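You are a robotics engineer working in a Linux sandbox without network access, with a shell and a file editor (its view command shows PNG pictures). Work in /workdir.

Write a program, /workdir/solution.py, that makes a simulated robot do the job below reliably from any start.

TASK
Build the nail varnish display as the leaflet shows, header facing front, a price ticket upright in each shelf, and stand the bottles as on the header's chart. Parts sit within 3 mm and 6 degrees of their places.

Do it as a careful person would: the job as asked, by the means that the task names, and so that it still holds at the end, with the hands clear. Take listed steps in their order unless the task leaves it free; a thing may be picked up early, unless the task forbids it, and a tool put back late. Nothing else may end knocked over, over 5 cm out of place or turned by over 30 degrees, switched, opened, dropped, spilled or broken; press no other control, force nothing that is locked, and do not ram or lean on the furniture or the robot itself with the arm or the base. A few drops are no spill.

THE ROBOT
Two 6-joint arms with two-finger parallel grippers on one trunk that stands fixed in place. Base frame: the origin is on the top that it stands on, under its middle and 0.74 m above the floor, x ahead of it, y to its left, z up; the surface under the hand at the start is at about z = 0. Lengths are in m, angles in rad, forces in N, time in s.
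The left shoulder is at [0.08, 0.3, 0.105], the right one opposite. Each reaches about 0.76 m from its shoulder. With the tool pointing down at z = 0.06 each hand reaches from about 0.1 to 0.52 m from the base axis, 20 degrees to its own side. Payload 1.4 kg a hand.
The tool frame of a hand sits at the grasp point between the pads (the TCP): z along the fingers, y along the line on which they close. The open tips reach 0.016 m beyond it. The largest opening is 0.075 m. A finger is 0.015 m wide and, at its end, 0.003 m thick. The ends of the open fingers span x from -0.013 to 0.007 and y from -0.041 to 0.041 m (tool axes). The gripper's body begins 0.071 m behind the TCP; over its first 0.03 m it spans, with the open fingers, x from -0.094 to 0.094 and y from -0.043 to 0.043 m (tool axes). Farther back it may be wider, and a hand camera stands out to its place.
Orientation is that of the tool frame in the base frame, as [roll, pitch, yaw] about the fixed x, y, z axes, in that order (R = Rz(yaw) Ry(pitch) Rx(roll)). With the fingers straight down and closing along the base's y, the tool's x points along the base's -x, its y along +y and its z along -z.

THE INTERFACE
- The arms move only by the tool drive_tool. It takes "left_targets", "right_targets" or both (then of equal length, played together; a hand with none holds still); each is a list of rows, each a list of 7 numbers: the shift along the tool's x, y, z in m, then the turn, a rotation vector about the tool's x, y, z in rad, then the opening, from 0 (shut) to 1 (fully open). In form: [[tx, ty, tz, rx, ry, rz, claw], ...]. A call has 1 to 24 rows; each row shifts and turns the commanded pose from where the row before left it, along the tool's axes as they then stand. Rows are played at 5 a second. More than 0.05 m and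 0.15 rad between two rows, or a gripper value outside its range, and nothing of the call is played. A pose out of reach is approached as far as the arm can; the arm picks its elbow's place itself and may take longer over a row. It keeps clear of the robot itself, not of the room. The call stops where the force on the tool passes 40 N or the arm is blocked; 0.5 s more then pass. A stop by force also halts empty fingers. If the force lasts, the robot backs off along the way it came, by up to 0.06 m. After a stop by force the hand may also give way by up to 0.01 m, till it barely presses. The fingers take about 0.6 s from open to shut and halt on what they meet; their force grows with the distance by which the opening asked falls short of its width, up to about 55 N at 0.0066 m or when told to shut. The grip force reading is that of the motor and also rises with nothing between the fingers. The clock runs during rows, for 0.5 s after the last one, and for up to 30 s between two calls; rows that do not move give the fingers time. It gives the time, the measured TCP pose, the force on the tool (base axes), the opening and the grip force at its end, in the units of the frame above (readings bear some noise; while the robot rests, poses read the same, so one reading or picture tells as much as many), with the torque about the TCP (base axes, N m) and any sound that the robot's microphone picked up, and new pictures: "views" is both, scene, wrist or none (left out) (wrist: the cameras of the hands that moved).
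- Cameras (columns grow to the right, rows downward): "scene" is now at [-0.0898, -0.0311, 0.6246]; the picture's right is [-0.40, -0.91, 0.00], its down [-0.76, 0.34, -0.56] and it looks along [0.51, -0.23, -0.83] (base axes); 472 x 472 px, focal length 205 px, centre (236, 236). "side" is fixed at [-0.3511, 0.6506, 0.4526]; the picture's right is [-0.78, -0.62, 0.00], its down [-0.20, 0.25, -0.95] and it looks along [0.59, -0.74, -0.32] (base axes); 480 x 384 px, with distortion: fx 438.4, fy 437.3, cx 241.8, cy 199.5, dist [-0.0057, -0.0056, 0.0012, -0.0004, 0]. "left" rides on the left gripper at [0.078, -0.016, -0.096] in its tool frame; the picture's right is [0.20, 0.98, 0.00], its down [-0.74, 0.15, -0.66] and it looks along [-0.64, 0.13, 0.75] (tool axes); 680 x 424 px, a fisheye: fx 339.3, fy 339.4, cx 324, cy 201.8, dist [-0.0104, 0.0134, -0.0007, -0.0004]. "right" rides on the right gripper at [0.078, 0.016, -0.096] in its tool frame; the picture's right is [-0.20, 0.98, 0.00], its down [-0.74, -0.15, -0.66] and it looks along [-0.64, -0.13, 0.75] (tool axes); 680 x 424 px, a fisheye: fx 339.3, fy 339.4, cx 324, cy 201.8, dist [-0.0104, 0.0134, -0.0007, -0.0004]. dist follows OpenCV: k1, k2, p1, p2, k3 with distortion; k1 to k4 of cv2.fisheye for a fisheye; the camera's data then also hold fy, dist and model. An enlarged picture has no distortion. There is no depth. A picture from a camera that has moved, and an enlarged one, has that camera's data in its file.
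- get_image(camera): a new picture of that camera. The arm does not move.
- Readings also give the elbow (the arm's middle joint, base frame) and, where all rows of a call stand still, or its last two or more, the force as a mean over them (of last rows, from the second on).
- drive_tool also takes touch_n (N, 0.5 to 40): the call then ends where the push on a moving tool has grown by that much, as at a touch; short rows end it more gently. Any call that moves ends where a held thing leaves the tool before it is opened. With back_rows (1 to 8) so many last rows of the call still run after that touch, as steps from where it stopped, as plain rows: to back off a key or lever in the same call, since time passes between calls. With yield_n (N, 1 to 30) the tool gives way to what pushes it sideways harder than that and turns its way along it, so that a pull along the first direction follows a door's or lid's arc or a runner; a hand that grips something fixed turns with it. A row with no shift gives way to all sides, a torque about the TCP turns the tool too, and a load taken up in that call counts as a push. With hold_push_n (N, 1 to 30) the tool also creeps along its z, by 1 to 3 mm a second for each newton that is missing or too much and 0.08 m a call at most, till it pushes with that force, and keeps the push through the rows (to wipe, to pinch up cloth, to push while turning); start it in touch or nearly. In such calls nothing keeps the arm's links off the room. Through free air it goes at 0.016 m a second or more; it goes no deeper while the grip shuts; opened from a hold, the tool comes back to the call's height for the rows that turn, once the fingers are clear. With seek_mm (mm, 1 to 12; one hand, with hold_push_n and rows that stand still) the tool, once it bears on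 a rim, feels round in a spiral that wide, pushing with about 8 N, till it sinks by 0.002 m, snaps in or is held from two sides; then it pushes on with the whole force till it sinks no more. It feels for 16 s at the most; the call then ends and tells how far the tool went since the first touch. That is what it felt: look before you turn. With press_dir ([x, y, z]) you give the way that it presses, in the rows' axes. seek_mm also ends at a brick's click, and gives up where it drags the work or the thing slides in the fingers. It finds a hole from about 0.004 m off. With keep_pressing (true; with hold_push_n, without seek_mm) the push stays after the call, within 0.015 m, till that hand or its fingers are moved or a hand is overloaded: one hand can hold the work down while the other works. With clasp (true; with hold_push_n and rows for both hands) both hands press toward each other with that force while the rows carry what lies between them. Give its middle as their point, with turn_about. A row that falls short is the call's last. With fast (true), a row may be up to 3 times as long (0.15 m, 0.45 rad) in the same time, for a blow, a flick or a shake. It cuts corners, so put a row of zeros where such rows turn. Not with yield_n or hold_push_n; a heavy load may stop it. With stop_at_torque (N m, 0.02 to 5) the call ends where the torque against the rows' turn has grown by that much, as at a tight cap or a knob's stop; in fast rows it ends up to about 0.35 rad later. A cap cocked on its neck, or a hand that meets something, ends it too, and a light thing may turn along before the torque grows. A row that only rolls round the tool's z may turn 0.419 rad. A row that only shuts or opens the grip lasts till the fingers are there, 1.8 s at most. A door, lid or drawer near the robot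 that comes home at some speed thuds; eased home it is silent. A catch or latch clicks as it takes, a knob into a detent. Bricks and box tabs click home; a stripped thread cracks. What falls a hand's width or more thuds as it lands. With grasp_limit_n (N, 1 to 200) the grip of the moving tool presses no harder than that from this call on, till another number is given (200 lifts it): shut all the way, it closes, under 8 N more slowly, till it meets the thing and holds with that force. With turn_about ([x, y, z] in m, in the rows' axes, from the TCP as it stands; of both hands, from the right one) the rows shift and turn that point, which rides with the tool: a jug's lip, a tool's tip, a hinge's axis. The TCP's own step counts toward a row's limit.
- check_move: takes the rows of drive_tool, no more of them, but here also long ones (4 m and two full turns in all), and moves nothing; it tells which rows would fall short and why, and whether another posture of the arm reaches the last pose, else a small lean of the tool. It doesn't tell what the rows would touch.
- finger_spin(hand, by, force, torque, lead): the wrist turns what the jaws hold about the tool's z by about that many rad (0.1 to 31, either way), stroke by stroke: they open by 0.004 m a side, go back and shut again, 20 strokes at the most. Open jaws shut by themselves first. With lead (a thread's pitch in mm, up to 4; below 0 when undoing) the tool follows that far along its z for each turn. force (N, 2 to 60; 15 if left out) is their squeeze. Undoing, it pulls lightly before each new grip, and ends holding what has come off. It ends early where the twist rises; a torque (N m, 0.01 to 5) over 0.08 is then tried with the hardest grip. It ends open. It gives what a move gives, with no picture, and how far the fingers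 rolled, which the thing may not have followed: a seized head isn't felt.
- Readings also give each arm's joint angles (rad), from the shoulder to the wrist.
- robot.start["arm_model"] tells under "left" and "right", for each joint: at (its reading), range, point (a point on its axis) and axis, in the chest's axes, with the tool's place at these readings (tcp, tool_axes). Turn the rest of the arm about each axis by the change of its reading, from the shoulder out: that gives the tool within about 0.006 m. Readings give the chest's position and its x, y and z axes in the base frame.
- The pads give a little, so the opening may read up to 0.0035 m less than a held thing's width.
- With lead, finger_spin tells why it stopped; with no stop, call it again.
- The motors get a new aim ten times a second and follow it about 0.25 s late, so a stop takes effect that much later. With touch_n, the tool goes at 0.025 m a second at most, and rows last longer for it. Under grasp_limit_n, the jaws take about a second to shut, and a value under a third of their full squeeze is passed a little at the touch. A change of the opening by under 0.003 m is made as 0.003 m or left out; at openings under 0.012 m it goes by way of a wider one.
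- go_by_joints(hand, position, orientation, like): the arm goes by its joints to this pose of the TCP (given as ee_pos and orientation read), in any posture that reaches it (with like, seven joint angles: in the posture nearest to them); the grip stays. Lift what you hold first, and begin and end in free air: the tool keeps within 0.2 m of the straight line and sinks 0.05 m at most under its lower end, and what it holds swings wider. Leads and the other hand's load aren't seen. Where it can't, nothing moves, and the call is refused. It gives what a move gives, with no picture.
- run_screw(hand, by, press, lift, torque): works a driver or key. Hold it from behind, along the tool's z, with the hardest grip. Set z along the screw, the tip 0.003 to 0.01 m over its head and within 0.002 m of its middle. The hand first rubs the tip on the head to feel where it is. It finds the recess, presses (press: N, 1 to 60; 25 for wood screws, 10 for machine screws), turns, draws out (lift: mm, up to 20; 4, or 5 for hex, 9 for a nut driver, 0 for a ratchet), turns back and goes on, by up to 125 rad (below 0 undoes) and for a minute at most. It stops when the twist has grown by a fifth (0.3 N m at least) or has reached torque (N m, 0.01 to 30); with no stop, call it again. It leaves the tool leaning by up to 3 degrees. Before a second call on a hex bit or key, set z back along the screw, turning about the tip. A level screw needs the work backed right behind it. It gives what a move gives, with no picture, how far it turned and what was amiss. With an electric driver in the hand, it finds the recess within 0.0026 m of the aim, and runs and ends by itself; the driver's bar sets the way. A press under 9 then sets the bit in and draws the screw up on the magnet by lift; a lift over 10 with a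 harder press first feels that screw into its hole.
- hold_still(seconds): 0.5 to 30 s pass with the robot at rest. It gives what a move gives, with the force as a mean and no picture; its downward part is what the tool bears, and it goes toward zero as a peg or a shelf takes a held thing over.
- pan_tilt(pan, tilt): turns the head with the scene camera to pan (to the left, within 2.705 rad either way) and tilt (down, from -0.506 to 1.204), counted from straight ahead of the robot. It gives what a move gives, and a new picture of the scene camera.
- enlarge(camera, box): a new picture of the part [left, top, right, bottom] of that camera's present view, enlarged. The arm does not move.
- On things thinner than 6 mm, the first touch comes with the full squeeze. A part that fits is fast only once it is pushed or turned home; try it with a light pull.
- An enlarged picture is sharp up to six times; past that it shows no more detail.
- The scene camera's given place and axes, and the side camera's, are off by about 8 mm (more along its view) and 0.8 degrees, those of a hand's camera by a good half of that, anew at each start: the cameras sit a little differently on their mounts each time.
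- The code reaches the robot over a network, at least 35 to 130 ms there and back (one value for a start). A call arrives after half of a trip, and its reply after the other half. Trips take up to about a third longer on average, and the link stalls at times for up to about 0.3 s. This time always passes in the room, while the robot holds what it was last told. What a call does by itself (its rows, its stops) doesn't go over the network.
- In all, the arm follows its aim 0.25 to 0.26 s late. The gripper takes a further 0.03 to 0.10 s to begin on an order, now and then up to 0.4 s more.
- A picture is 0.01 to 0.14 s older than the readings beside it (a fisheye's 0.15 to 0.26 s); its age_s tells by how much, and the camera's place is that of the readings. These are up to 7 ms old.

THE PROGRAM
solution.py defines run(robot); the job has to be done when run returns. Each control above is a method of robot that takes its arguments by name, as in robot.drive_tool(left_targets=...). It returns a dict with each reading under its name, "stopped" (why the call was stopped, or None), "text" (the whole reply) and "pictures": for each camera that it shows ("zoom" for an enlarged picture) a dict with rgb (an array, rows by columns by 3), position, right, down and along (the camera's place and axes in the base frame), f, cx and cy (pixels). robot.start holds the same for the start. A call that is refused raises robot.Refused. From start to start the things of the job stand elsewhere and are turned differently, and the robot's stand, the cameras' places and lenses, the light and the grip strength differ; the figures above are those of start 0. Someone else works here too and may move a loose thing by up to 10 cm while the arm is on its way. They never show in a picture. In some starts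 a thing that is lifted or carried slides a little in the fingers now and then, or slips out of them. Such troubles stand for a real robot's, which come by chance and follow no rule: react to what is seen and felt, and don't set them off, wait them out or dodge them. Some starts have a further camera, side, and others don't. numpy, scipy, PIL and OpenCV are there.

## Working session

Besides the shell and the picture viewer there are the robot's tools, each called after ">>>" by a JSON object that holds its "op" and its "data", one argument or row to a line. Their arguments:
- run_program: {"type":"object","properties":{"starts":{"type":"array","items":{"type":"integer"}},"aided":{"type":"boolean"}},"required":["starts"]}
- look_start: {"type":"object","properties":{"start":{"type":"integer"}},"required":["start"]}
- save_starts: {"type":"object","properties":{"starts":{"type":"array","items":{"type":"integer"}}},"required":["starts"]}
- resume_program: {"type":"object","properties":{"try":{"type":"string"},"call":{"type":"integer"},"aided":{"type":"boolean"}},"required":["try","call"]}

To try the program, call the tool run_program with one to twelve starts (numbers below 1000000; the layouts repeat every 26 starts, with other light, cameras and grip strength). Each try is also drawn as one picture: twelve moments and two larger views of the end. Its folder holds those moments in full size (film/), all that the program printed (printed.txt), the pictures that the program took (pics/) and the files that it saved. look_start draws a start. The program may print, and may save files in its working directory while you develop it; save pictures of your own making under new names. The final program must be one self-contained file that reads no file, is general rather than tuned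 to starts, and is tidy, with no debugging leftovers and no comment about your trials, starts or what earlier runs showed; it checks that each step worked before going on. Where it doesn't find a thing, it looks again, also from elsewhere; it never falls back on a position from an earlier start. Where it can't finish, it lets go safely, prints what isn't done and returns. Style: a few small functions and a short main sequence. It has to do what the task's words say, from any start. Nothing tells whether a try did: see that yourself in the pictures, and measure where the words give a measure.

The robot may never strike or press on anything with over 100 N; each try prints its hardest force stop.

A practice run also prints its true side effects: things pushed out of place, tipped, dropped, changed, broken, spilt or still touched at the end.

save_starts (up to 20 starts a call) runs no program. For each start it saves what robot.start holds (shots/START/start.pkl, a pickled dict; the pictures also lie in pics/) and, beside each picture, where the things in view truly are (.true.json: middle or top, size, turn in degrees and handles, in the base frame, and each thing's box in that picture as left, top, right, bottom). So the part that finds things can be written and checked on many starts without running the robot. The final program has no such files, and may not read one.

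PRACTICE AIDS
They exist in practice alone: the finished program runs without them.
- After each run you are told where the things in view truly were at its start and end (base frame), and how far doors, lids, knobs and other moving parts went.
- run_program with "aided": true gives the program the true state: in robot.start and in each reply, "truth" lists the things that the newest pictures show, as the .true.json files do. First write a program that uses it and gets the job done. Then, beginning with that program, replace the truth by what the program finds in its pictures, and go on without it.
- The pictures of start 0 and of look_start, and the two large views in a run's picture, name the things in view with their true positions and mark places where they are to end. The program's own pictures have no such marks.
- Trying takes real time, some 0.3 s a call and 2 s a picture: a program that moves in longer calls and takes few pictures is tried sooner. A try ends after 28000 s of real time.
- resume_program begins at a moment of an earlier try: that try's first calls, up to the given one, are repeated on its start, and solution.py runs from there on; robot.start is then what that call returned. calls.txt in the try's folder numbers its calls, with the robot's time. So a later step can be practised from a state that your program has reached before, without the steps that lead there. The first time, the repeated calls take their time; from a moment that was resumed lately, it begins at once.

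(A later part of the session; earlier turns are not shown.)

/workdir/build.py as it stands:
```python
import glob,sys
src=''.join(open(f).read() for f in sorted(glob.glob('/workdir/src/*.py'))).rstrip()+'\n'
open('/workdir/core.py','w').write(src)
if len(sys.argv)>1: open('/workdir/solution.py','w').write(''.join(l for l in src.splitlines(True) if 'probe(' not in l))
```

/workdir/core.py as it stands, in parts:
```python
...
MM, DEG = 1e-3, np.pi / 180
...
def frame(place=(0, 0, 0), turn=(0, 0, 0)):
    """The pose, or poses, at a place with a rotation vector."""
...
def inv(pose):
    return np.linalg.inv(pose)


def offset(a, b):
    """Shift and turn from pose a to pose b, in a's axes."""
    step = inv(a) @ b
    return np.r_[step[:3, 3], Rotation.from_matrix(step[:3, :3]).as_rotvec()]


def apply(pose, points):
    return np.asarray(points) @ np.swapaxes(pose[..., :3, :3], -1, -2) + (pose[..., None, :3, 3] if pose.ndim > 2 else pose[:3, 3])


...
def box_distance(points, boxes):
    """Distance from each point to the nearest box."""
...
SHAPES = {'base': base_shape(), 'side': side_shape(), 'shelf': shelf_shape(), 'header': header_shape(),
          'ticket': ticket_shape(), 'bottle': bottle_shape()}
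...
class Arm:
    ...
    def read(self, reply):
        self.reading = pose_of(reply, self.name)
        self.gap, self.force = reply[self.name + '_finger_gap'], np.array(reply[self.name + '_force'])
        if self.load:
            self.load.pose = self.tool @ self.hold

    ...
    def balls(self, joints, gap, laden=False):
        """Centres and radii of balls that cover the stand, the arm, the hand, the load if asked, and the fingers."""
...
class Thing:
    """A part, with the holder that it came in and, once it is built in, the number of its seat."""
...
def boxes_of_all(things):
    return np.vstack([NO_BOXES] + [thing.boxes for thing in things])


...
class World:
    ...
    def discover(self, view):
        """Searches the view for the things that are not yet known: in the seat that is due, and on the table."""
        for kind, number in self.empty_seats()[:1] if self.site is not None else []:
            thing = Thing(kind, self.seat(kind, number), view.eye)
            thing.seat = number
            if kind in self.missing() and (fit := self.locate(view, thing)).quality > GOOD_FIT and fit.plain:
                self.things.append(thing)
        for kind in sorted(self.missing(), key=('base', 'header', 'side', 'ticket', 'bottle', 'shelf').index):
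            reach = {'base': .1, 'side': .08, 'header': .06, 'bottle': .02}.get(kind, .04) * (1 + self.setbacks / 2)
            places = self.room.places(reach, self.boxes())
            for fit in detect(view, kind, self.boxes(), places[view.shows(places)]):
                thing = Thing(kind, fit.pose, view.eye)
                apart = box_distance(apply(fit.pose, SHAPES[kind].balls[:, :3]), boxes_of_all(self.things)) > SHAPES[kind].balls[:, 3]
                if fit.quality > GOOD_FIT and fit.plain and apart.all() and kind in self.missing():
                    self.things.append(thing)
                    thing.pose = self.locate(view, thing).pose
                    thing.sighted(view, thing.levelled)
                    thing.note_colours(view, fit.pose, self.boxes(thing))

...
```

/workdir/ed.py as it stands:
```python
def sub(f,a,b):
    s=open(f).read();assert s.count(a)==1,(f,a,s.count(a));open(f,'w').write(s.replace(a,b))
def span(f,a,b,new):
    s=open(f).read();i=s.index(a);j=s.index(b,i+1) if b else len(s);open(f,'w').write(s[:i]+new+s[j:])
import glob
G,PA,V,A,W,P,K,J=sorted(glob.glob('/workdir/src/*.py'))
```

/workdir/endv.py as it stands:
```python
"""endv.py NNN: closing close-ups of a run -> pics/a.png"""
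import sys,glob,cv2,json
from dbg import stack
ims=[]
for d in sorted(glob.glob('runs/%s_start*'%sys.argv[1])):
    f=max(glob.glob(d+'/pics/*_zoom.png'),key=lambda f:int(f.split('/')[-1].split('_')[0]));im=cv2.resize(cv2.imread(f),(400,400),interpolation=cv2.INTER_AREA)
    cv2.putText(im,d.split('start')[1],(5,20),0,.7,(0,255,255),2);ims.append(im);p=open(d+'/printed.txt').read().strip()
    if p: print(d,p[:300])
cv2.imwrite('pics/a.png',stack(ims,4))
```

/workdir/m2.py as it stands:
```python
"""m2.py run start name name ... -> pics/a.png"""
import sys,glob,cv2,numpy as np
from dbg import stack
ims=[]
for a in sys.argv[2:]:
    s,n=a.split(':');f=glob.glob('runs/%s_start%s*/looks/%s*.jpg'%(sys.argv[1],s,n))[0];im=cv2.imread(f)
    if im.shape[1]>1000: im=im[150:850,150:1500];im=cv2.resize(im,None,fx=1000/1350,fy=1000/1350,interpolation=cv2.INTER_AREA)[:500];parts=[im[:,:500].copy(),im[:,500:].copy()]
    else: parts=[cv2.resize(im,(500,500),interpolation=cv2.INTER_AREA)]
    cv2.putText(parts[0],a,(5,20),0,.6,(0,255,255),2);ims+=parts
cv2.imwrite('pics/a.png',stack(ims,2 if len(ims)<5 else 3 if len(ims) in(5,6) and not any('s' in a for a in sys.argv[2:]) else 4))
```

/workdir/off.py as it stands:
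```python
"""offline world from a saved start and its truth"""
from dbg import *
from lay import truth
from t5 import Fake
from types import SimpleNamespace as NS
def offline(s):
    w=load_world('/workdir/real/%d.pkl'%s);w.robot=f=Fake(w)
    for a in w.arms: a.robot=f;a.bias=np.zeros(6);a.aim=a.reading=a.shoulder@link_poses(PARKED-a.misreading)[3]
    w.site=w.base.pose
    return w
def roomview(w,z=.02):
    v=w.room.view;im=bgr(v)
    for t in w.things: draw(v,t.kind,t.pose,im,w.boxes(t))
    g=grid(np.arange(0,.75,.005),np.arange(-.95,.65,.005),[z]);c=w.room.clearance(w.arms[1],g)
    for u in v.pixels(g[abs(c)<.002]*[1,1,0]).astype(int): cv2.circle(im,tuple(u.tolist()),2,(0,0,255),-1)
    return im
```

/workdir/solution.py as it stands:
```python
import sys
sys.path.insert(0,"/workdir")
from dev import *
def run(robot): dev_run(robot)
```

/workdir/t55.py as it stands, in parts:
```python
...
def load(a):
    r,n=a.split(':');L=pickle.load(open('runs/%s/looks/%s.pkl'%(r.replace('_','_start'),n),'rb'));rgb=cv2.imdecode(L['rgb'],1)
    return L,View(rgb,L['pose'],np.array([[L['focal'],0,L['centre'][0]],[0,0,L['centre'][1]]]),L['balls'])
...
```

```bash
cd /workdir; python3 m2.py 047 285:034 285:035 285:036s 285:062s 285:088s; grep -v "peck\|CHECKPOINT" runs/047_start285/log.txt | awk '/c852 TROUBLE/{p=1} p' | cut -c6-150 | head -12
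```

```text
1705 c852 TROUBLE in sight the shelf has left the fingers
1712 c865 survey missing []
1729 c868 look 162 left  
1729 c868 err ba(-35,-20) si(-37,190) si(-51,244) sh(186,33) sh(-11,-69) sh(-198,162) he(5,-3) ti(-1,-3) ti(1,-1) ti(-0,-5) bo(-31,50) bo(1,-1) b
1729 c868 scene error -0.8 -2.9 -6.7 -0.0 0.3 0.3
1729 c868 MOVE shelf 2 left 1.3 (375 337 -0 y107) -> (328 86 86 y-176) pad(0 0 15) w43 tilt 40
1740 c875 look 163 left ba:0.58/0.42 sh:0.78/1.00 
1757 c888 look 164 left ba:0.63/0.32 sh*:0.73/0.90 si1:0.66/0.35 
1757 c888   gap 42.0 hold -0.8 0.2 -0.8 0.2 0.0 0.1
1768 c893 look 165 left sh*:0.70/0.90 si1:0.76/0.21 si0:0.91/0.16 
1779 c898 look 166 left sh*:0.71/0.90 si1:0.79/0.19 si0:0.82/0.21 
1790 c904   lower 0.8 calls 7
```

View /workdir/pics/a.png

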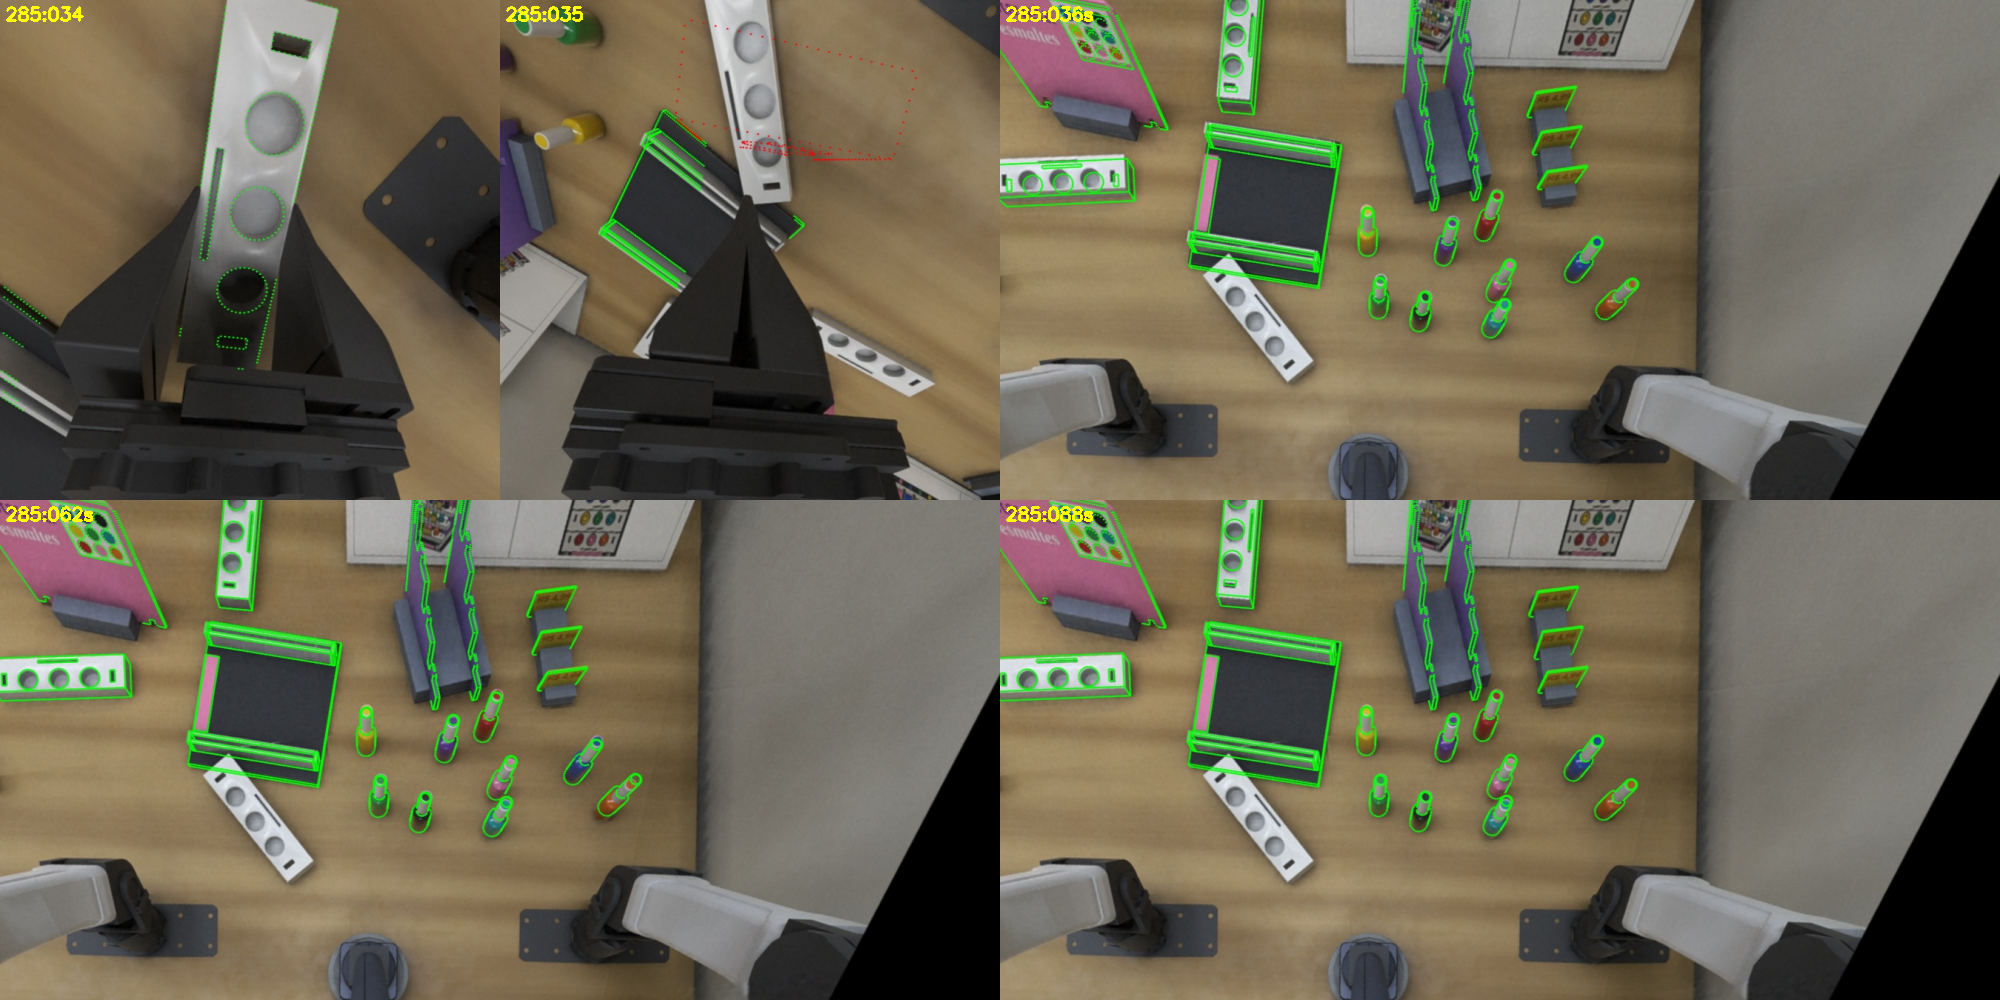

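```bash
cd /workdir; cat > t66.py <<'E'
from dbg import *
import re,collections
for run in sorted(glob.glob('runs/04[0-7]_*'))+sorted(glob.glob('runs/03[5-9]_*')):
    try: L=open(run+'/log.txt').read().splitlines()
    except: continue
    out=[];n=0
    for i,l in enumerate(L):
        if 'left the tool' in l and 'STOPPED' in l:
            mv=[x for x in L[:i] if 'MOVE' in x][-1];out.append('OUT:'+mv.split()[4]+mv[mv.index('pad'):])
        if '  gap ' in l:
            a=[x for x in L[:i] if ' look ' in x][-1].split()[4];b=[x for x in L[i:] if ' look ' in x]
            if not b: continue
            try: da,db=(pickle.load(open(run+'/looks/%s.pkl'%k,'rb')) for k in (a,b[0].split()[4]))
            except: continue
            fa=[x for x in da['fits'] if x[4]];fb=[x for x in db['fits'] if x[4]]
            if not fa or not fb or min(fa[0][2],fb[0][2])<.45: continue
            n+=1;ha,hb=inv(da['tool'])@fa[0][1],inv(db['tool'])@fb[0][1];p=apply(inv(ha),[0,0,.008]);o=offset(ha@frame(p),hb@frame(p))
            if abs(o[2])>2.5*MM or np.linalg.norm(o[3:])>4*DEG: out.append('%s(%.0f %.0f r%.0f)'%(fa[0][0][:2],o[0]/MM,o[2]/MM,np.linalg.norm(o[3:])/DEG))
    if out: print(run[5:],n,' '.join(out))
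E
python3 t66.py
```

```text
041_start209 18 si(-1 -6 r1)
044_start224 18 he(-2 -9 r1)
044_start225 7 OUT:ticketpad(0 0 26) w2 tilt -15
045_start252 16 bo(-2 -1 r4)
045_start253 16 bo(0 -3 r1)
047_start238 18 he(-2 4 r0)
047_start239 16 si(0 -4 r0) sh(-1 -5 r1)
047_start241 22 sh(0 -5 r2) sh(-1 -3 r2)
047_start255 18 he(1 4 r2)
047_start285 10 OUT:shelfpad(0 0 15) w43 tilt -25 OUT:shelfpad(0 0 15) w43 tilt 20Traceback (most recent call last):
  File "/workdir/t66.py", line 11, in <module>
    a=[x for x in L[:i] if ' look ' in x][-1].split()[4];b=[x for x in L[i:] if ' look ' in x]
      ~~~~~~~~~~~~~~~~~~~~~~~~~~~~~~~~~~~^^^^
IndexError: list index out of range
```

```bash
cd /workdir; python3 - <<'E'
from ed import *
sub(W,"""                thing = Thing(kind, fit.pose, view.eye)
                apart = box_distance(apply(fit.pose, SHAPES[kind].balls[:, :3]), boxes_of_all(self.things)) > SHAPES[kind].balls[:, 3]
""","""                thing, balls = Thing(kind, fit.pose, view.eye), SHAPES[kind].balls
                apart = box_distance(apply(fit.pose, balls[:, :3]) + Z * 4 * MM, boxes_of_all(self.things)) > np.minimum(balls[:, 3], 3 * MM)
""")
E
python3 build.py; python3 -c "import core"; cat dry.py | head -50
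```

```text
"""whole job offline with perfect senses"""
import off,dev
from dev import *
from types import SimpleNamespace as NS
def look(w,arm,things=None):
    return None,{t:NS(quality=1,seen=1) for t in w.things}
World.look=look;dev.save_world=lambda *a:0
_grab=core.grab
def grab(w,m): S['m']=m;return _grab(w,m)
core.grab=grab
def refresh(w): w.base.sure=True
core.refresh=refresh
_read=Arm.read
def read(a,r):
    _read(a,r)
    if a.opening==0: a.gap=S['m'].width
Arm.read=read
World.bottle_seats=lambda w: dict(zip([n for n in range(9) if not w.seated('bottle',n)],w.loose('bottle')))
World.missing=lambda w: []
import dbg;core.probe=lambda *a:0;Arm.play=dev._play
_route=core.route;NF=[0]
def route(w,arm,goal):
    try: return _route(w,arm,goal)
    except Trouble:
        NF[0]+=1;w.dump=(arm.name,goal);dbg.save_world(w,'pics/rf%d_%d.pkl'%(s,NF[0]));raise
core.route=route
for s in map(int,sys.argv[1:]):
    w=off.offline(s);out=[];dev.log=lambda *a: out.append(' '.join(map(str,a)));t0=time.time()
    try:
        w.site=None;core.persist(w,core.set_up_base);t1=time.time()
        for k,n in STEPS[:9+len(w.of('bottle'))]: core.persist(w,core.fill_seat,k,n)
        res='ok'
    except Trouble as e: res='FAIL %s'%e
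    M=[l for l in out if l.startswith('MOVE')];open('pics/dry%d.txt'%s,'w').write('\n'.join(out))
    print(s,res,pp(w.site) if distance(w.site,off.offline(s).base.pose)>.001 else '','moves',len(M),'rows',w.robot.rows,'%.0f+%.0fs'%(t1-t0,time.time()-t1),[' '.join(l.split()[1:5]) for l in M if 'None' in l or float(l.split()[4])>3.5],[l[8:50] for l in out if 'TROUBLE' in l][:3],flush=True)
```

>>> {"op": "run_program", "data": {
  "starts": [248,259,239,281,311,291,277,262],
  "aided": true
}}

```text
start 248: the program ran to its end; ended at 1780 s after 1196 calls; force stops 0; side effects: none; picture: runs/048_start248/film.png
truly, at the start (base frame, m): black display base middle [0.375, -0.329, 0.013], turned -178.0 degrees; purple stepped side middle [0.418, -0.464, 0.062], turned -87.0 degrees; purple stepped side middle [0.421, -0.52, 0.062], turned -87.0 degrees; white shelf bar middle [0.193, -0.16, 0.008], turned -153.0 degrees; white shelf bar middle [0.339, -0.093, 0.008], turned -92.0 degrees; white shelf bar middle [0.408, 0.024, 0.008], turned 86.0 degrees; pink header card middle [0.545, -0.165, 0.074], turned -56.0 degrees; yellow price ticket middle [0.398, -0.61, 0.023], turned -116.0 degrees; yellow price ticket middle [0.443, -0.632, 0.023], turned -116.0 degrees; yellow price ticket middle [0.488, -0.654, 0.023], turned -116.0 degrees; red nail varnish middle [0.304, -0.57, 0.033], turned -170.0 degrees; pink nail varnish middle [0.113, -0.498, 0.033], turned -96.0 degrees; orange nail varnish middle [0.125, -0.668, 0.033], turned 103.0 degrees; yellow nail varnish middle [0.184, -0.364, 0.033], turned -96.0 degrees; green nail varnish middle [0.258, -0.449, 0.033], turned -95.0 degrees; teal nail varnish middle [0.262, -0.557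, 0.033], turned -85.0 degrees
truly, at the end (base frame, m): black display base middle [0.409, -0.286, 0.013], turned -70.0 degrees; purple stepped side middle [0.385, -0.22, 0.063], turned -70.0 degrees; purple stepped side middle [0.434, -0.351, 0.063], turned -70.0 degrees; white shelf bar middle [0.444, -0.273, 0.095], turned -70.0 degrees; white shelf bar middle [0.357, -0.305, 0.039], turned -70.0 degrees; white shelf bar middle [0.401, -0.289, 0.067], turned -70.0 degrees; pink header card middle [0.475, -0.261, 0.159], turned -70.0 degrees; yellow price ticket middle [0.429, -0.279, 0.109], turned -70.0 degrees; yellow price ticket middle [0.386, -0.294, 0.081], turned -70.0 degrees; yellow price ticket middle [0.343, -0.311, 0.053], turned -70.0 degrees; red nail varnish middle [0.35, -0.266, 0.069], turned -139.0 degrees; pink nail varnish middle [0.363, -0.303, 0.069], turned 23.0 degrees; orange nail varnish middle [0.377, -0.34, 0.069], turned -155.0 degrees; yellow nail varnish middle [0.393, -0.25, 0.097], turned -98.0 degrees; green nail varnish middle [0.407, -0.288, 0.097], turned -23.0 degrees; teal nail varnish middle [0.421, -0.325, 0.097], turned -52.0 degrees

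start 259: the program ran to its end; ended at 1823 s after 1174 calls; force stops 0; side effects: none; picture: runs/048_start259/film.png
truly, at the start (base frame, m): black display base middle [0.36, 0.142, 0.013], turned 172.0 degrees; purple stepped side middle [0.43, -0.062, 0.062], turned -75.0 degrees; purple stepped side middle [0.444, -0.116, 0.062], turned -75.0 degrees; white shelf bar middle [0.132, 0.148, 0.008], turned 30.0 degrees; white shelf bar middle [0.386, 0.406, 0.008], turned 93.0 degrees; white shelf bar middle [0.573, 0.175, 0.008], turned -4.0 degrees; pink header card middle [0.476, 0.357, 0.074], turned -101.0 degrees; yellow price ticket middle [0.383, -0.243, 0.023], turned -82.0 degrees; yellow price ticket middle [0.432, -0.236, 0.023], turned -82.0 degrees; yellow price ticket middle [0.482, -0.228, 0.023], turned -82.0 degrees; red nail varnish middle [0.329, -0.148, 0.033], turned -95.0 degrees; pink nail varnish middle [0.247, -0.165, 0.033], turned 127.0 degrees; orange nail varnish middle [0.225, -0.308, 0.033], turned -105.0 degrees; yellow nail varnish middle [0.308, 0.006, 0.033], turned -104.0 degrees; green nail varnish middle [0.227, -0.012, 0.033], turned -117.0 degrees; teal nail varnish middle [0.199, -0.16, 0.033], turned -101.0 degrees
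truly, at the end (base frame, m): black display base middle [0.36, 0.096, 0.013], turned -161.0 degrees; purple stepped side middle [0.426, 0.119, 0.063], turned -161.0 degrees; purple stepped side middle [0.294, 0.073, 0.063], turned -161.0 degrees; white shelf bar middle [0.342, 0.148, 0.039], turned -161.0 degrees; white shelf bar middle [0.358, 0.105, 0.067], turned -161.0 degrees; white shelf bar middle [0.372, 0.061, 0.095], turned -161.0 degrees; pink header card middle [0.383, 0.03, 0.159], turned -161.0 degrees; yellow price ticket middle [0.366, 0.076, 0.109], turned 19.0 degrees; yellow price ticket middle [0.337, 0.163, 0.053], turned -161.0 degrees; yellow price ticket middle [0.352, 0.12, 0.081], turned -161.0 degrees; red nail varnish middle [0.382, 0.155, 0.069], turned -86.0 degrees; pink nail varnish middle [0.344, 0.142, 0.069], turned 142.0 degrees; orange nail varnish middle [0.307, 0.129, 0.069], turned -69.0 degrees; yellow nail varnish middle [0.397, 0.112, 0.097], turned -114.0 degrees; green nail varnish middle [0.36, 0.099, 0.097], turned -170.0 degrees; teal nail varnish middle [0.322, 0.086, 0.097], turned -128.0 degrees

start 239: the program ran to its end; ended at 1461 s after 992 calls; force stops 0; side effects: none; picture: runs/048_start239/film.png
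truly, at the start (base frame, m): black display base middle [0.252, -0.122, 0.013], turned 11.0 degrees; purple stepped side middle [0.416, -0.271, 0.062], turned -98.0 degrees; purple stepped side middle [0.409, -0.327, 0.062], turned -98.0 degrees; white shelf bar middle [0.203, 0.163, 0.008], turned 110.0 degrees; white shelf bar middle [0.487, -0.079, 0.008], turned 144.0 degrees; white shelf bar middle [0.353, 0.158, 0.008], turned -73.0 degrees; pink header card middle [0.521, 0.131, 0.074], turned -75.0 degrees; yellow price ticket middle [0.351, -0.457, 0.023], turned -83.0 degrees; yellow price ticket middle [0.401, -0.451, 0.023], turned -83.0 degrees; yellow price ticket middle [0.45, -0.445, 0.023], turned -83.0 degrees; red nail varnish middle [0.187, -0.359, 0.033], turned -38.0 degrees; pink nail varnish middle [0.149, -0.305, 0.033], turned -90.0 degrees; orange nail varnish middle [0.216, -0.474, 0.033], turned 66.0 degrees; yellow nail varnish middle [0.292, -0.257, 0.033], turned -94.0 degrees; green nail varnish middle [0.222, -0.267, 0.033], turned 91.0 degrees; teal nail varnish middle [0.389, -0.388, 0.033], turned -102.0 degrees
truly, at the end (base frame, m): black display base middle [0.27, -0.102, 0.013], turned -6.0 degrees; purple stepped side middle [0.2, -0.095, 0.063], turned -5.0 degrees; purple stepped side middle [0.34, -0.108, 0.063], turned -6.0 degrees; white shelf bar middle [0.265, -0.157, 0.039], turned -6.0 degrees; white shelf bar middle [0.274, -0.065, 0.095], turned -6.0 degrees; white shelf bar middle [0.269, -0.112, 0.067], turned -5.0 degrees; pink header card middle [0.277, -0.033, 0.159], turned -6.0 degrees; yellow price ticket middle [0.273, -0.081, 0.109], turned -6.0 degrees; yellow price ticket middle [0.267, -0.127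, 0.081], turned -6.0 degrees; yellow price ticket middle [0.264, -0.172, 0.053], turned -6.0 degrees; red nail varnish middle [0.226, -0.146, 0.069], turned 113.0 degrees; pink nail varnish middle [0.266, -0.15, 0.069], turned -172.0 degrees; orange nail varnish middle [0.306, -0.154, 0.069], turned 179.0 degrees; yellow nail varnish middle [0.23, -0.102, 0.097], turned -8.0 degrees; green nail varnish middle [0.27, -0.105, 0.097], turned 125.0 degrees; teal nail varnish middle [0.31, -0.109, 0.097], turned -24.0 degrees

start 281: the program ran to its end; ended at 1652 s after 1089 calls; force stops 0; side effects: none; picture: runs/048_start281/film.png
truly, at the start (base frame, m): black display base middle [0.411, -0.209, 0.013], turned 72.0 degrees; purple stepped side middle [0.429, -0.371, 0.062], turned -86.0 degrees; purple stepped side middle [0.433, -0.427, 0.062], turned -86.0 degrees; white shelf bar middle [0.225, -0.025, 0.008], turned -87.0 degrees; white shelf bar middle [0.35, 0.091, 0.008], turned -134.0 degrees; white shelf bar middle [0.104, -0.134, 0.008], turned -59.0 degrees; pink header card middle [0.545, 0.011, 0.074], turned -87.0 degrees; yellow price ticket middle [0.38, -0.558, 0.023], turned -72.0 degrees; yellow price ticket middle [0.428, -0.543, 0.023], turned -72.0 degrees; yellow price ticket middle [0.476, -0.528, 0.023], turned -72.0 degrees; red nail varnish middle [0.295, -0.473, 0.033], turned -57.0 degrees; pink nail varnish middle [0.187, -0.373, 0.033], turned -75.0 degrees; orange nail varnish middle [0.224, -0.595, 0.033], turned -75.0 degrees; yellow nail varnish middle [0.251, -0.234, 0.033], turned -58.0 degrees; green nail varnish middle [0.242, -0.361, 0.033], turned 134.0 degrees; teal nail varnish middle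 [0.181, -0.52, 0.033], turned -92.0 degrees
truly, at the end (base frame, m): black display base middle [0.403, -0.177, 0.013], turned -140.0 degrees; purple stepped side middle [0.349, -0.222, 0.063], turned -140.0 degrees; purple stepped side middle [0.457, -0.132, 0.063], turned -140.0 degrees; white shelf bar middle [0.427, -0.205, 0.095], turned -140.0 degrees; white shelf bar middle [0.367, -0.135, 0.039], turned -140.0 degrees; white shelf bar middle [0.397, -0.17, 0.067], turned -140.0 degrees; pink header card middle [0.447, -0.228, 0.159], turned -140.0 degrees; yellow price ticket middle [0.387, -0.158, 0.081], turned 40.0 degrees; yellow price ticket middle [0.418, -0.193, 0.109], turned 40.0 degrees; yellow price ticket middle [0.358, -0.123, 0.053], turned 40.0 degrees; red nail varnish middle [0.402, -0.114, 0.069], turned 17.0 degrees; pink nail varnish middle [0.371, -0.138, 0.069], turned 16.0 degrees; orange nail varnish middle [0.34, -0.166, 0.069], turned -4.0 degrees; yellow nail varnish middle [0.432, -0.149, 0.097], turned -48.0 degrees; green nail varnish middle [0.401, -0.175, 0.097], turned 69.0 degrees; teal nail varnish middle [0.37, -0.201, 0.097], turned -111.0 degrees

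start 311: the program ran to its end; ended at 1877 s after 1220 calls; force stops 0; side effects: none; picture: runs/048_start311/film.png
truly, at the start (base frame, m): black display base middle [0.36, 0.142, 0.013], turned 172.0 degrees; purple stepped side middle [0.43, -0.062, 0.062], turned -75.0 degrees; purple stepped side middle [0.444, -0.116, 0.062], turned -75.0 degrees; white shelf bar middle [0.132, 0.148, 0.008], turned 30.0 degrees; white shelf bar middle [0.386, 0.406, 0.008], turned 93.0 degrees; white shelf bar middle [0.573, 0.175, 0.008], turned -4.0 degrees; pink header card middle [0.476, 0.357, 0.074], turned -101.0 degrees; yellow price ticket middle [0.383, -0.243, 0.023], turned -82.0 degrees; yellow price ticket middle [0.432, -0.236, 0.023], turned -82.0 degrees; yellow price ticket middle [0.482, -0.228, 0.023], turned -82.0 degrees; red nail varnish middle [0.329, -0.148, 0.033], turned -95.0 degrees; pink nail varnish middle [0.247, -0.165, 0.033], turned 127.0 degrees; orange nail varnish middle [0.225, -0.308, 0.033], turned -105.0 degrees; yellow nail varnish middle [0.308, 0.006, 0.033], turned -104.0 degrees; green nail varnish middle [0.227, -0.012, 0.033], turned -117.0 degrees; teal nail varnish middle [0.199, -0.16, 0.033], turned -101.0 degrees
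truly, at the end (base frame, m): black display base middle [0.342, 0.124, 0.013], turned 179.0 degrees; purple stepped side middle [0.412, 0.123, 0.063], turned 179.0 degrees; purple stepped side middle [0.272, 0.125, 0.063], turned 179.0 degrees; white shelf bar middle [0.342, 0.179, 0.039], turned 179.0 degrees; white shelf bar middle [0.342, 0.133, 0.067], turned 179.0 degrees; white shelf bar middle [0.342, 0.087, 0.095], turned 179.0 degrees; pink header card middle [0.341, 0.055, 0.159], turned 179.0 degrees; yellow price ticket middle [0.343, 0.195, 0.053], turned -1.0 degrees; yellow price ticket middle [0.341, 0.148, 0.081], turned 179.0 degrees; yellow price ticket middle [0.343, 0.102, 0.109], turned -1.0 degrees; red nail varnish middle [0.383, 0.172, 0.069], turned -119.0 degrees; pink nail varnish middle [0.342, 0.172, 0.069], turned 123.0 degrees; orange nail varnish middle [0.303, 0.173, 0.069], turned -89.0 degrees; yellow nail varnish middle [0.382, 0.126, 0.097], turned -180.0 degrees; green nail varnish middle [0.342, 0.126, 0.097], turned -173.0 degrees; teal nail varnish middle [0.302, 0.127, 0.097], turned -146.0 degrees

start 291: the program ran to its end; ended at 1533 s after 992 calls; force stops 0; side effects: none; picture: runs/048_start291/film.png
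truly, at the start (base frame, m): black display base middle [0.252, -0.122, 0.013], turned 11.0 degrees; purple stepped side middle [0.416, -0.271, 0.062], turned -98.0 degrees; purple stepped side middle [0.409, -0.327, 0.062], turned -98.0 degrees; white shelf bar middle [0.203, 0.163, 0.008], turned 110.0 degrees; white shelf bar middle [0.487, -0.079, 0.008], turned 144.0 degrees; white shelf bar middle [0.353, 0.158, 0.008], turned -73.0 degrees; pink header card middle [0.521, 0.131, 0.074], turned -75.0 degrees; yellow price ticket middle [0.351, -0.457, 0.023], turned -83.0 degrees; yellow price ticket middle [0.401, -0.451, 0.023], turned -83.0 degrees; yellow price ticket middle [0.45, -0.445, 0.023], turned -83.0 degrees; red nail varnish middle [0.187, -0.359, 0.033], turned -38.0 degrees; pink nail varnish middle [0.149, -0.305, 0.033], turned -90.0 degrees; orange nail varnish middle [0.216, -0.474, 0.033], turned 66.0 degrees; yellow nail varnish middle [0.292, -0.257, 0.033], turned -94.0 degrees; green nail varnish middle [0.222, -0.267, 0.033], turned 91.0 degrees; teal nail varnish middle [0.389, -0.388, 0.033], turned -102.0 degrees
truly, at the end (base frame, m): black display base middle [0.269, -0.102, 0.013], turned -8.0 degrees; purple stepped side middle [0.339, -0.111, 0.063], turned -8.0 degrees; purple stepped side middle [0.2, -0.092, 0.063], turned -8.0 degrees; white shelf bar middle [0.263, -0.157, 0.039], turned -8.0 degrees; white shelf bar middle [0.268, -0.111, 0.067], turned -8.0 degrees; white shelf bar middle [0.275, -0.066, 0.095], turned -8.0 degrees; pink header card middle [0.28, -0.031, 0.159], turned -8.0 degrees; yellow price ticket middle [0.272, -0.082, 0.109], turned -8.0 degrees; yellow price ticket middle [0.265,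 -0.126, 0.081], turned -8.0 degrees; yellow price ticket middle [0.26, -0.172, 0.053], turned 173.0 degrees; red nail varnish middle [0.225, -0.145, 0.069], turned -162.0 degrees; pink nail varnish middle [0.264, -0.15, 0.069], turned -173.0 degrees; orange nail varnish middle [0.304, -0.156, 0.069], turned -170.0 degrees; yellow nail varnish middle [0.23, -0.099, 0.097], turned -11.0 degrees; green nail varnish middle [0.268, -0.104, 0.097], turned -148.0 degrees; teal nail varnish middle [0.309, -0.11, 0.097], turned 33.0 degrees

start 277: the program ran to its end; ended at 1567 s after 1049 calls; force stops 0; side effects: none; picture: runs/048_start277/film.png
truly, at the start (base frame, m): black display base middle [0.215, 0.123, 0.013], turned 6.0 degrees; purple stepped side middle [0.432, -0.02, 0.062], turned -107.0 degrees; purple stepped side middle [0.416, -0.073, 0.062], turned -107.0 degrees; white shelf bar middle [0.195, 0.341, 0.008], turned -108.0 degrees; white shelf bar middle [0.599, 0.287, 0.008], turned -76.0 degrees; white shelf bar middle [0.364, 0.369, 0.008], turned 94.0 degrees; pink header card middle [0.443, 0.192, 0.074], turned -112.0 degrees; yellow price ticket middle [0.355, -0.274, 0.023], turned -64.0 degrees; yellow price ticket middle [0.4, -0.252, 0.023], turned -64.0 degrees; yellow price ticket middle [0.445, -0.23, 0.023], turned -64.0 degrees; red nail varnish middle [0.347, -0.165, 0.033], turned -81.0 degrees; pink nail varnish middle [0.247, -0.159, 0.033], turned -80.0 degrees; orange nail varnish middle [0.167, -0.186, 0.033], turned -59.0 degrees; yellow nail varnish middle [0.311, -0.003, 0.033], turned -99.0 degrees; green nail varnish middle [0.169, -0.015, 0.033], turned 47.0 degrees; teal nail varnish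 middle [0.296, -0.183, 0.033], turned -115.0 degrees
truly, at the end (base frame, m): black display base middle [0.215, 0.123, 0.013], turned 6.0 degrees; purple stepped side middle [0.285, 0.131, 0.063], turned 6.0 degrees; purple stepped side middle [0.146, 0.116, 0.063], turned 6.0 degrees; white shelf bar middle [0.217, 0.114, 0.067], turned 6.0 degrees; white shelf bar middle [0.211, 0.16, 0.095], turned 6.0 degrees; white shelf bar middle [0.222, 0.069, 0.039], turned 6.0 degrees; pink header card middle [0.207, 0.192, 0.159], turned 6.0 degrees; yellow price ticket middle [0.213, 0.146, 0.109], turned 6.0 degrees; yellow price ticket middle [0.224, 0.054, 0.053], turned 6.0 degrees; yellow price ticket middle [0.219, 0.099, 0.081], turned 6.0 degrees; red nail varnish middle [0.182, 0.071, 0.069], turned -53.0 degrees; pink nail varnish middle [0.222, 0.075, 0.069], turned -17.0 degrees; orange nail varnish middle [0.26, 0.08, 0.069], turned -60.0 degrees; yellow nail varnish middle [0.177, 0.117, 0.097], turned -62.0 degrees; green nail varnish middle [0.215, 0.121, 0.097], turned 74.0 degrees; teal nail varnish middle [0.256, 0.125, 0.097], turned -81.0 degrees

start 262: the program ran to its end; ended at 2091 s after 1275 calls; force stops 0; side effects: none; picture: runs/048_start262/film.png
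truly, at the start (base frame, m): black display base middle [0.31, -0.213, 0.013], turned 0.0 degrees; purple stepped side middle [0.436, -0.379, 0.062], turned -92.0 degrees; purple stepped side middle [0.435, -0.435, 0.062], turned -92.0 degrees; white shelf bar middle [0.115, -0.061, 0.008], turned 80.0 degrees; white shelf bar middle [0.264, -0.033, 0.008], turned 27.0 degrees; white shelf bar middle [0.524, -0.159, 0.008], turned -32.0 degrees; pink header card middle [0.41, 0.036, 0.074], turned -95.0 degrees; yellow price ticket middle [0.397, -0.504, 0.023], turned -106.0 degrees; yellow price ticket middle [0.446, -0.518, 0.023], turned -106.0 degrees; yellow price ticket middle [0.494, -0.531, 0.023], turned -106.0 degrees; red nail varnish middle [0.344, -0.502, 0.033], turned -112.0 degrees; pink nail varnish middle [0.142, -0.354, 0.033], turned -69.0 degrees; orange nail varnish middle [0.148, -0.587, 0.033], turned -118.0 degrees; yellow nail varnish middle [0.31, -0.347, 0.033], turned 96.0 degrees; green nail varnish middle [0.149, -0.257, 0.033], turned -57.0 degrees; teal nail varnish middle [0.297, -0.547, 0.033], turned -114.0 degrees
truly, at the end (base frame, m): black display base middle [0.319, -0.192, 0.013], turned -13.0 degrees; purple stepped side middle [0.251, -0.176, 0.063], turned -13.0 degrees; purple stepped side middle [0.387, -0.209, 0.063], turned -13.0 degrees; white shelf bar middle [0.317, -0.203, 0.067], turned -13.0 degrees; white shelf bar middle [0.328, -0.157, 0.095], turned -13.0 degrees; white shelf bar middle [0.306, -0.246, 0.039], turned -13.0 degrees; pink header card middle [0.309, 0.045, 0.014], turned -93.0 degrees; yellow price ticket middle [0.397, -0.504, 0.023], turned -106.0 degrees; yellow price ticket middle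 [0.446, -0.518, 0.023], turned -106.0 degrees; yellow price ticket middle [0.494, -0.531, 0.023], turned -106.0 degrees; red nail varnish middle [0.344, -0.502, 0.033], turned -112.0 degrees; pink nail varnish middle [0.142, -0.354, 0.033], turned -69.0 degrees; orange nail varnish middle [0.148, -0.587, 0.033], turned -118.0 degrees; yellow nail varnish middle [0.31, -0.347, 0.033], turned 96.0 degrees; green nail varnish middle [0.149, -0.257, 0.033], turned -57.0 degrees; teal nail varnish middle [0.297, -0.547, 0.033], turned -114.0 degrees
```

```bash
cd /workdir; python3 sumr.py 048 7; python3 endv.py 048
```

```text
== 262 (L2) real 2452 sim 2091 sh:75,7,7,7 si:9,9 he:11,11,18,18,18,11,11
     c148 aside-shelf
     c262 aside-base
     c1013 T refresh not found: header
     c1137 T refresh not found: header
     c1273 T refresh not found: header
     c1273 PRINT Stopped: not found: header
     c1275 PRINT Not done: header 1, ticket 1, ticket 2, ticket 3, bottle 1, bott
== 239 (L5) real 2247 sim 1460 si:9,9 sh:7,7,7 he:11 ti:22,7,7 bo:7,7,7,7,12,25,7,7,7
     c124 aside-base
     c552 T grab ticket is not where it was
== 291 (L5) real 2261 sim 1533 si:9,9 sh:7,7,7 he:11 ti:26!,7,7,7 bo:7,7,7,7,7,7,7,12,7
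     c124 aside-base
     c437 T grab ticket is not where it was
     c520 T grab ticket is not where it was
     c525 T grab ticket is not where it was
== 248 (L14) real 2516 sim 1780 sh:7,7,7,7 si:9,14 he:18 ti:22,7,7,7 bo:12,16,7,34,7,16,7,7,34
     c140 aside-shelf
     c180 aside-base
     c675 T grab ticket is not where it was
     c698 T grab ticket is not where it was
== 277 (L17) real 1924 sim 1566 si:19,9 sh:7,7,7 he:60 ti:17,7,7 bo:7,12,7,7,7,16,16,7,7
     c249 LOST shelf
     c249 T grab shelf is not where it was
     c361 T grab shelf is not where it was
     c570 T grab ticket is not where it was
     c575 T grab ticket is not where it was
     c625 T grab ticket is not where it was
== 281 (L21) real 2354 sim 1652 si:18,14 sh:12,7,7 he:11 ti:7,12,12 bo:7,16,25,12,16,16,16,7,16
     c111 LOST ticket
     c132 aside-base
     c519 T grab ticket is not where it was
     c524 T grab ticket is not where it was
     c577 T grab ticket is not where it was
== 311 (L25) real 2505 sim 1877 bo:7,21,16,16,34,16,34,7,7,16 si:9,9 sh:7,7,7,7 he:22 ti:26!,7,7,7
     c122 aside-bottle
     c158 aside-base
     c362 aside-shelf
     c661 T grab ticket is not where it was
== 259 (L25) real 2327 sim 1822 bo:12,7,16,7,7,12,7,7,16,7,16 si:9,9 sh:7,12,12 he:11 ti:7,7,7
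     c131 aside-bottle
     c174 aside-base
     c244 aside-bottle
     c433 aside-shelf
     c459 STOPPED stopped in row 18 (left hand): held thing left tool; t
     ... 1 more
     c459 T place left arm: stopped in row 18 (left hand): held thi
     c460 T sight shelf has left fingers
```

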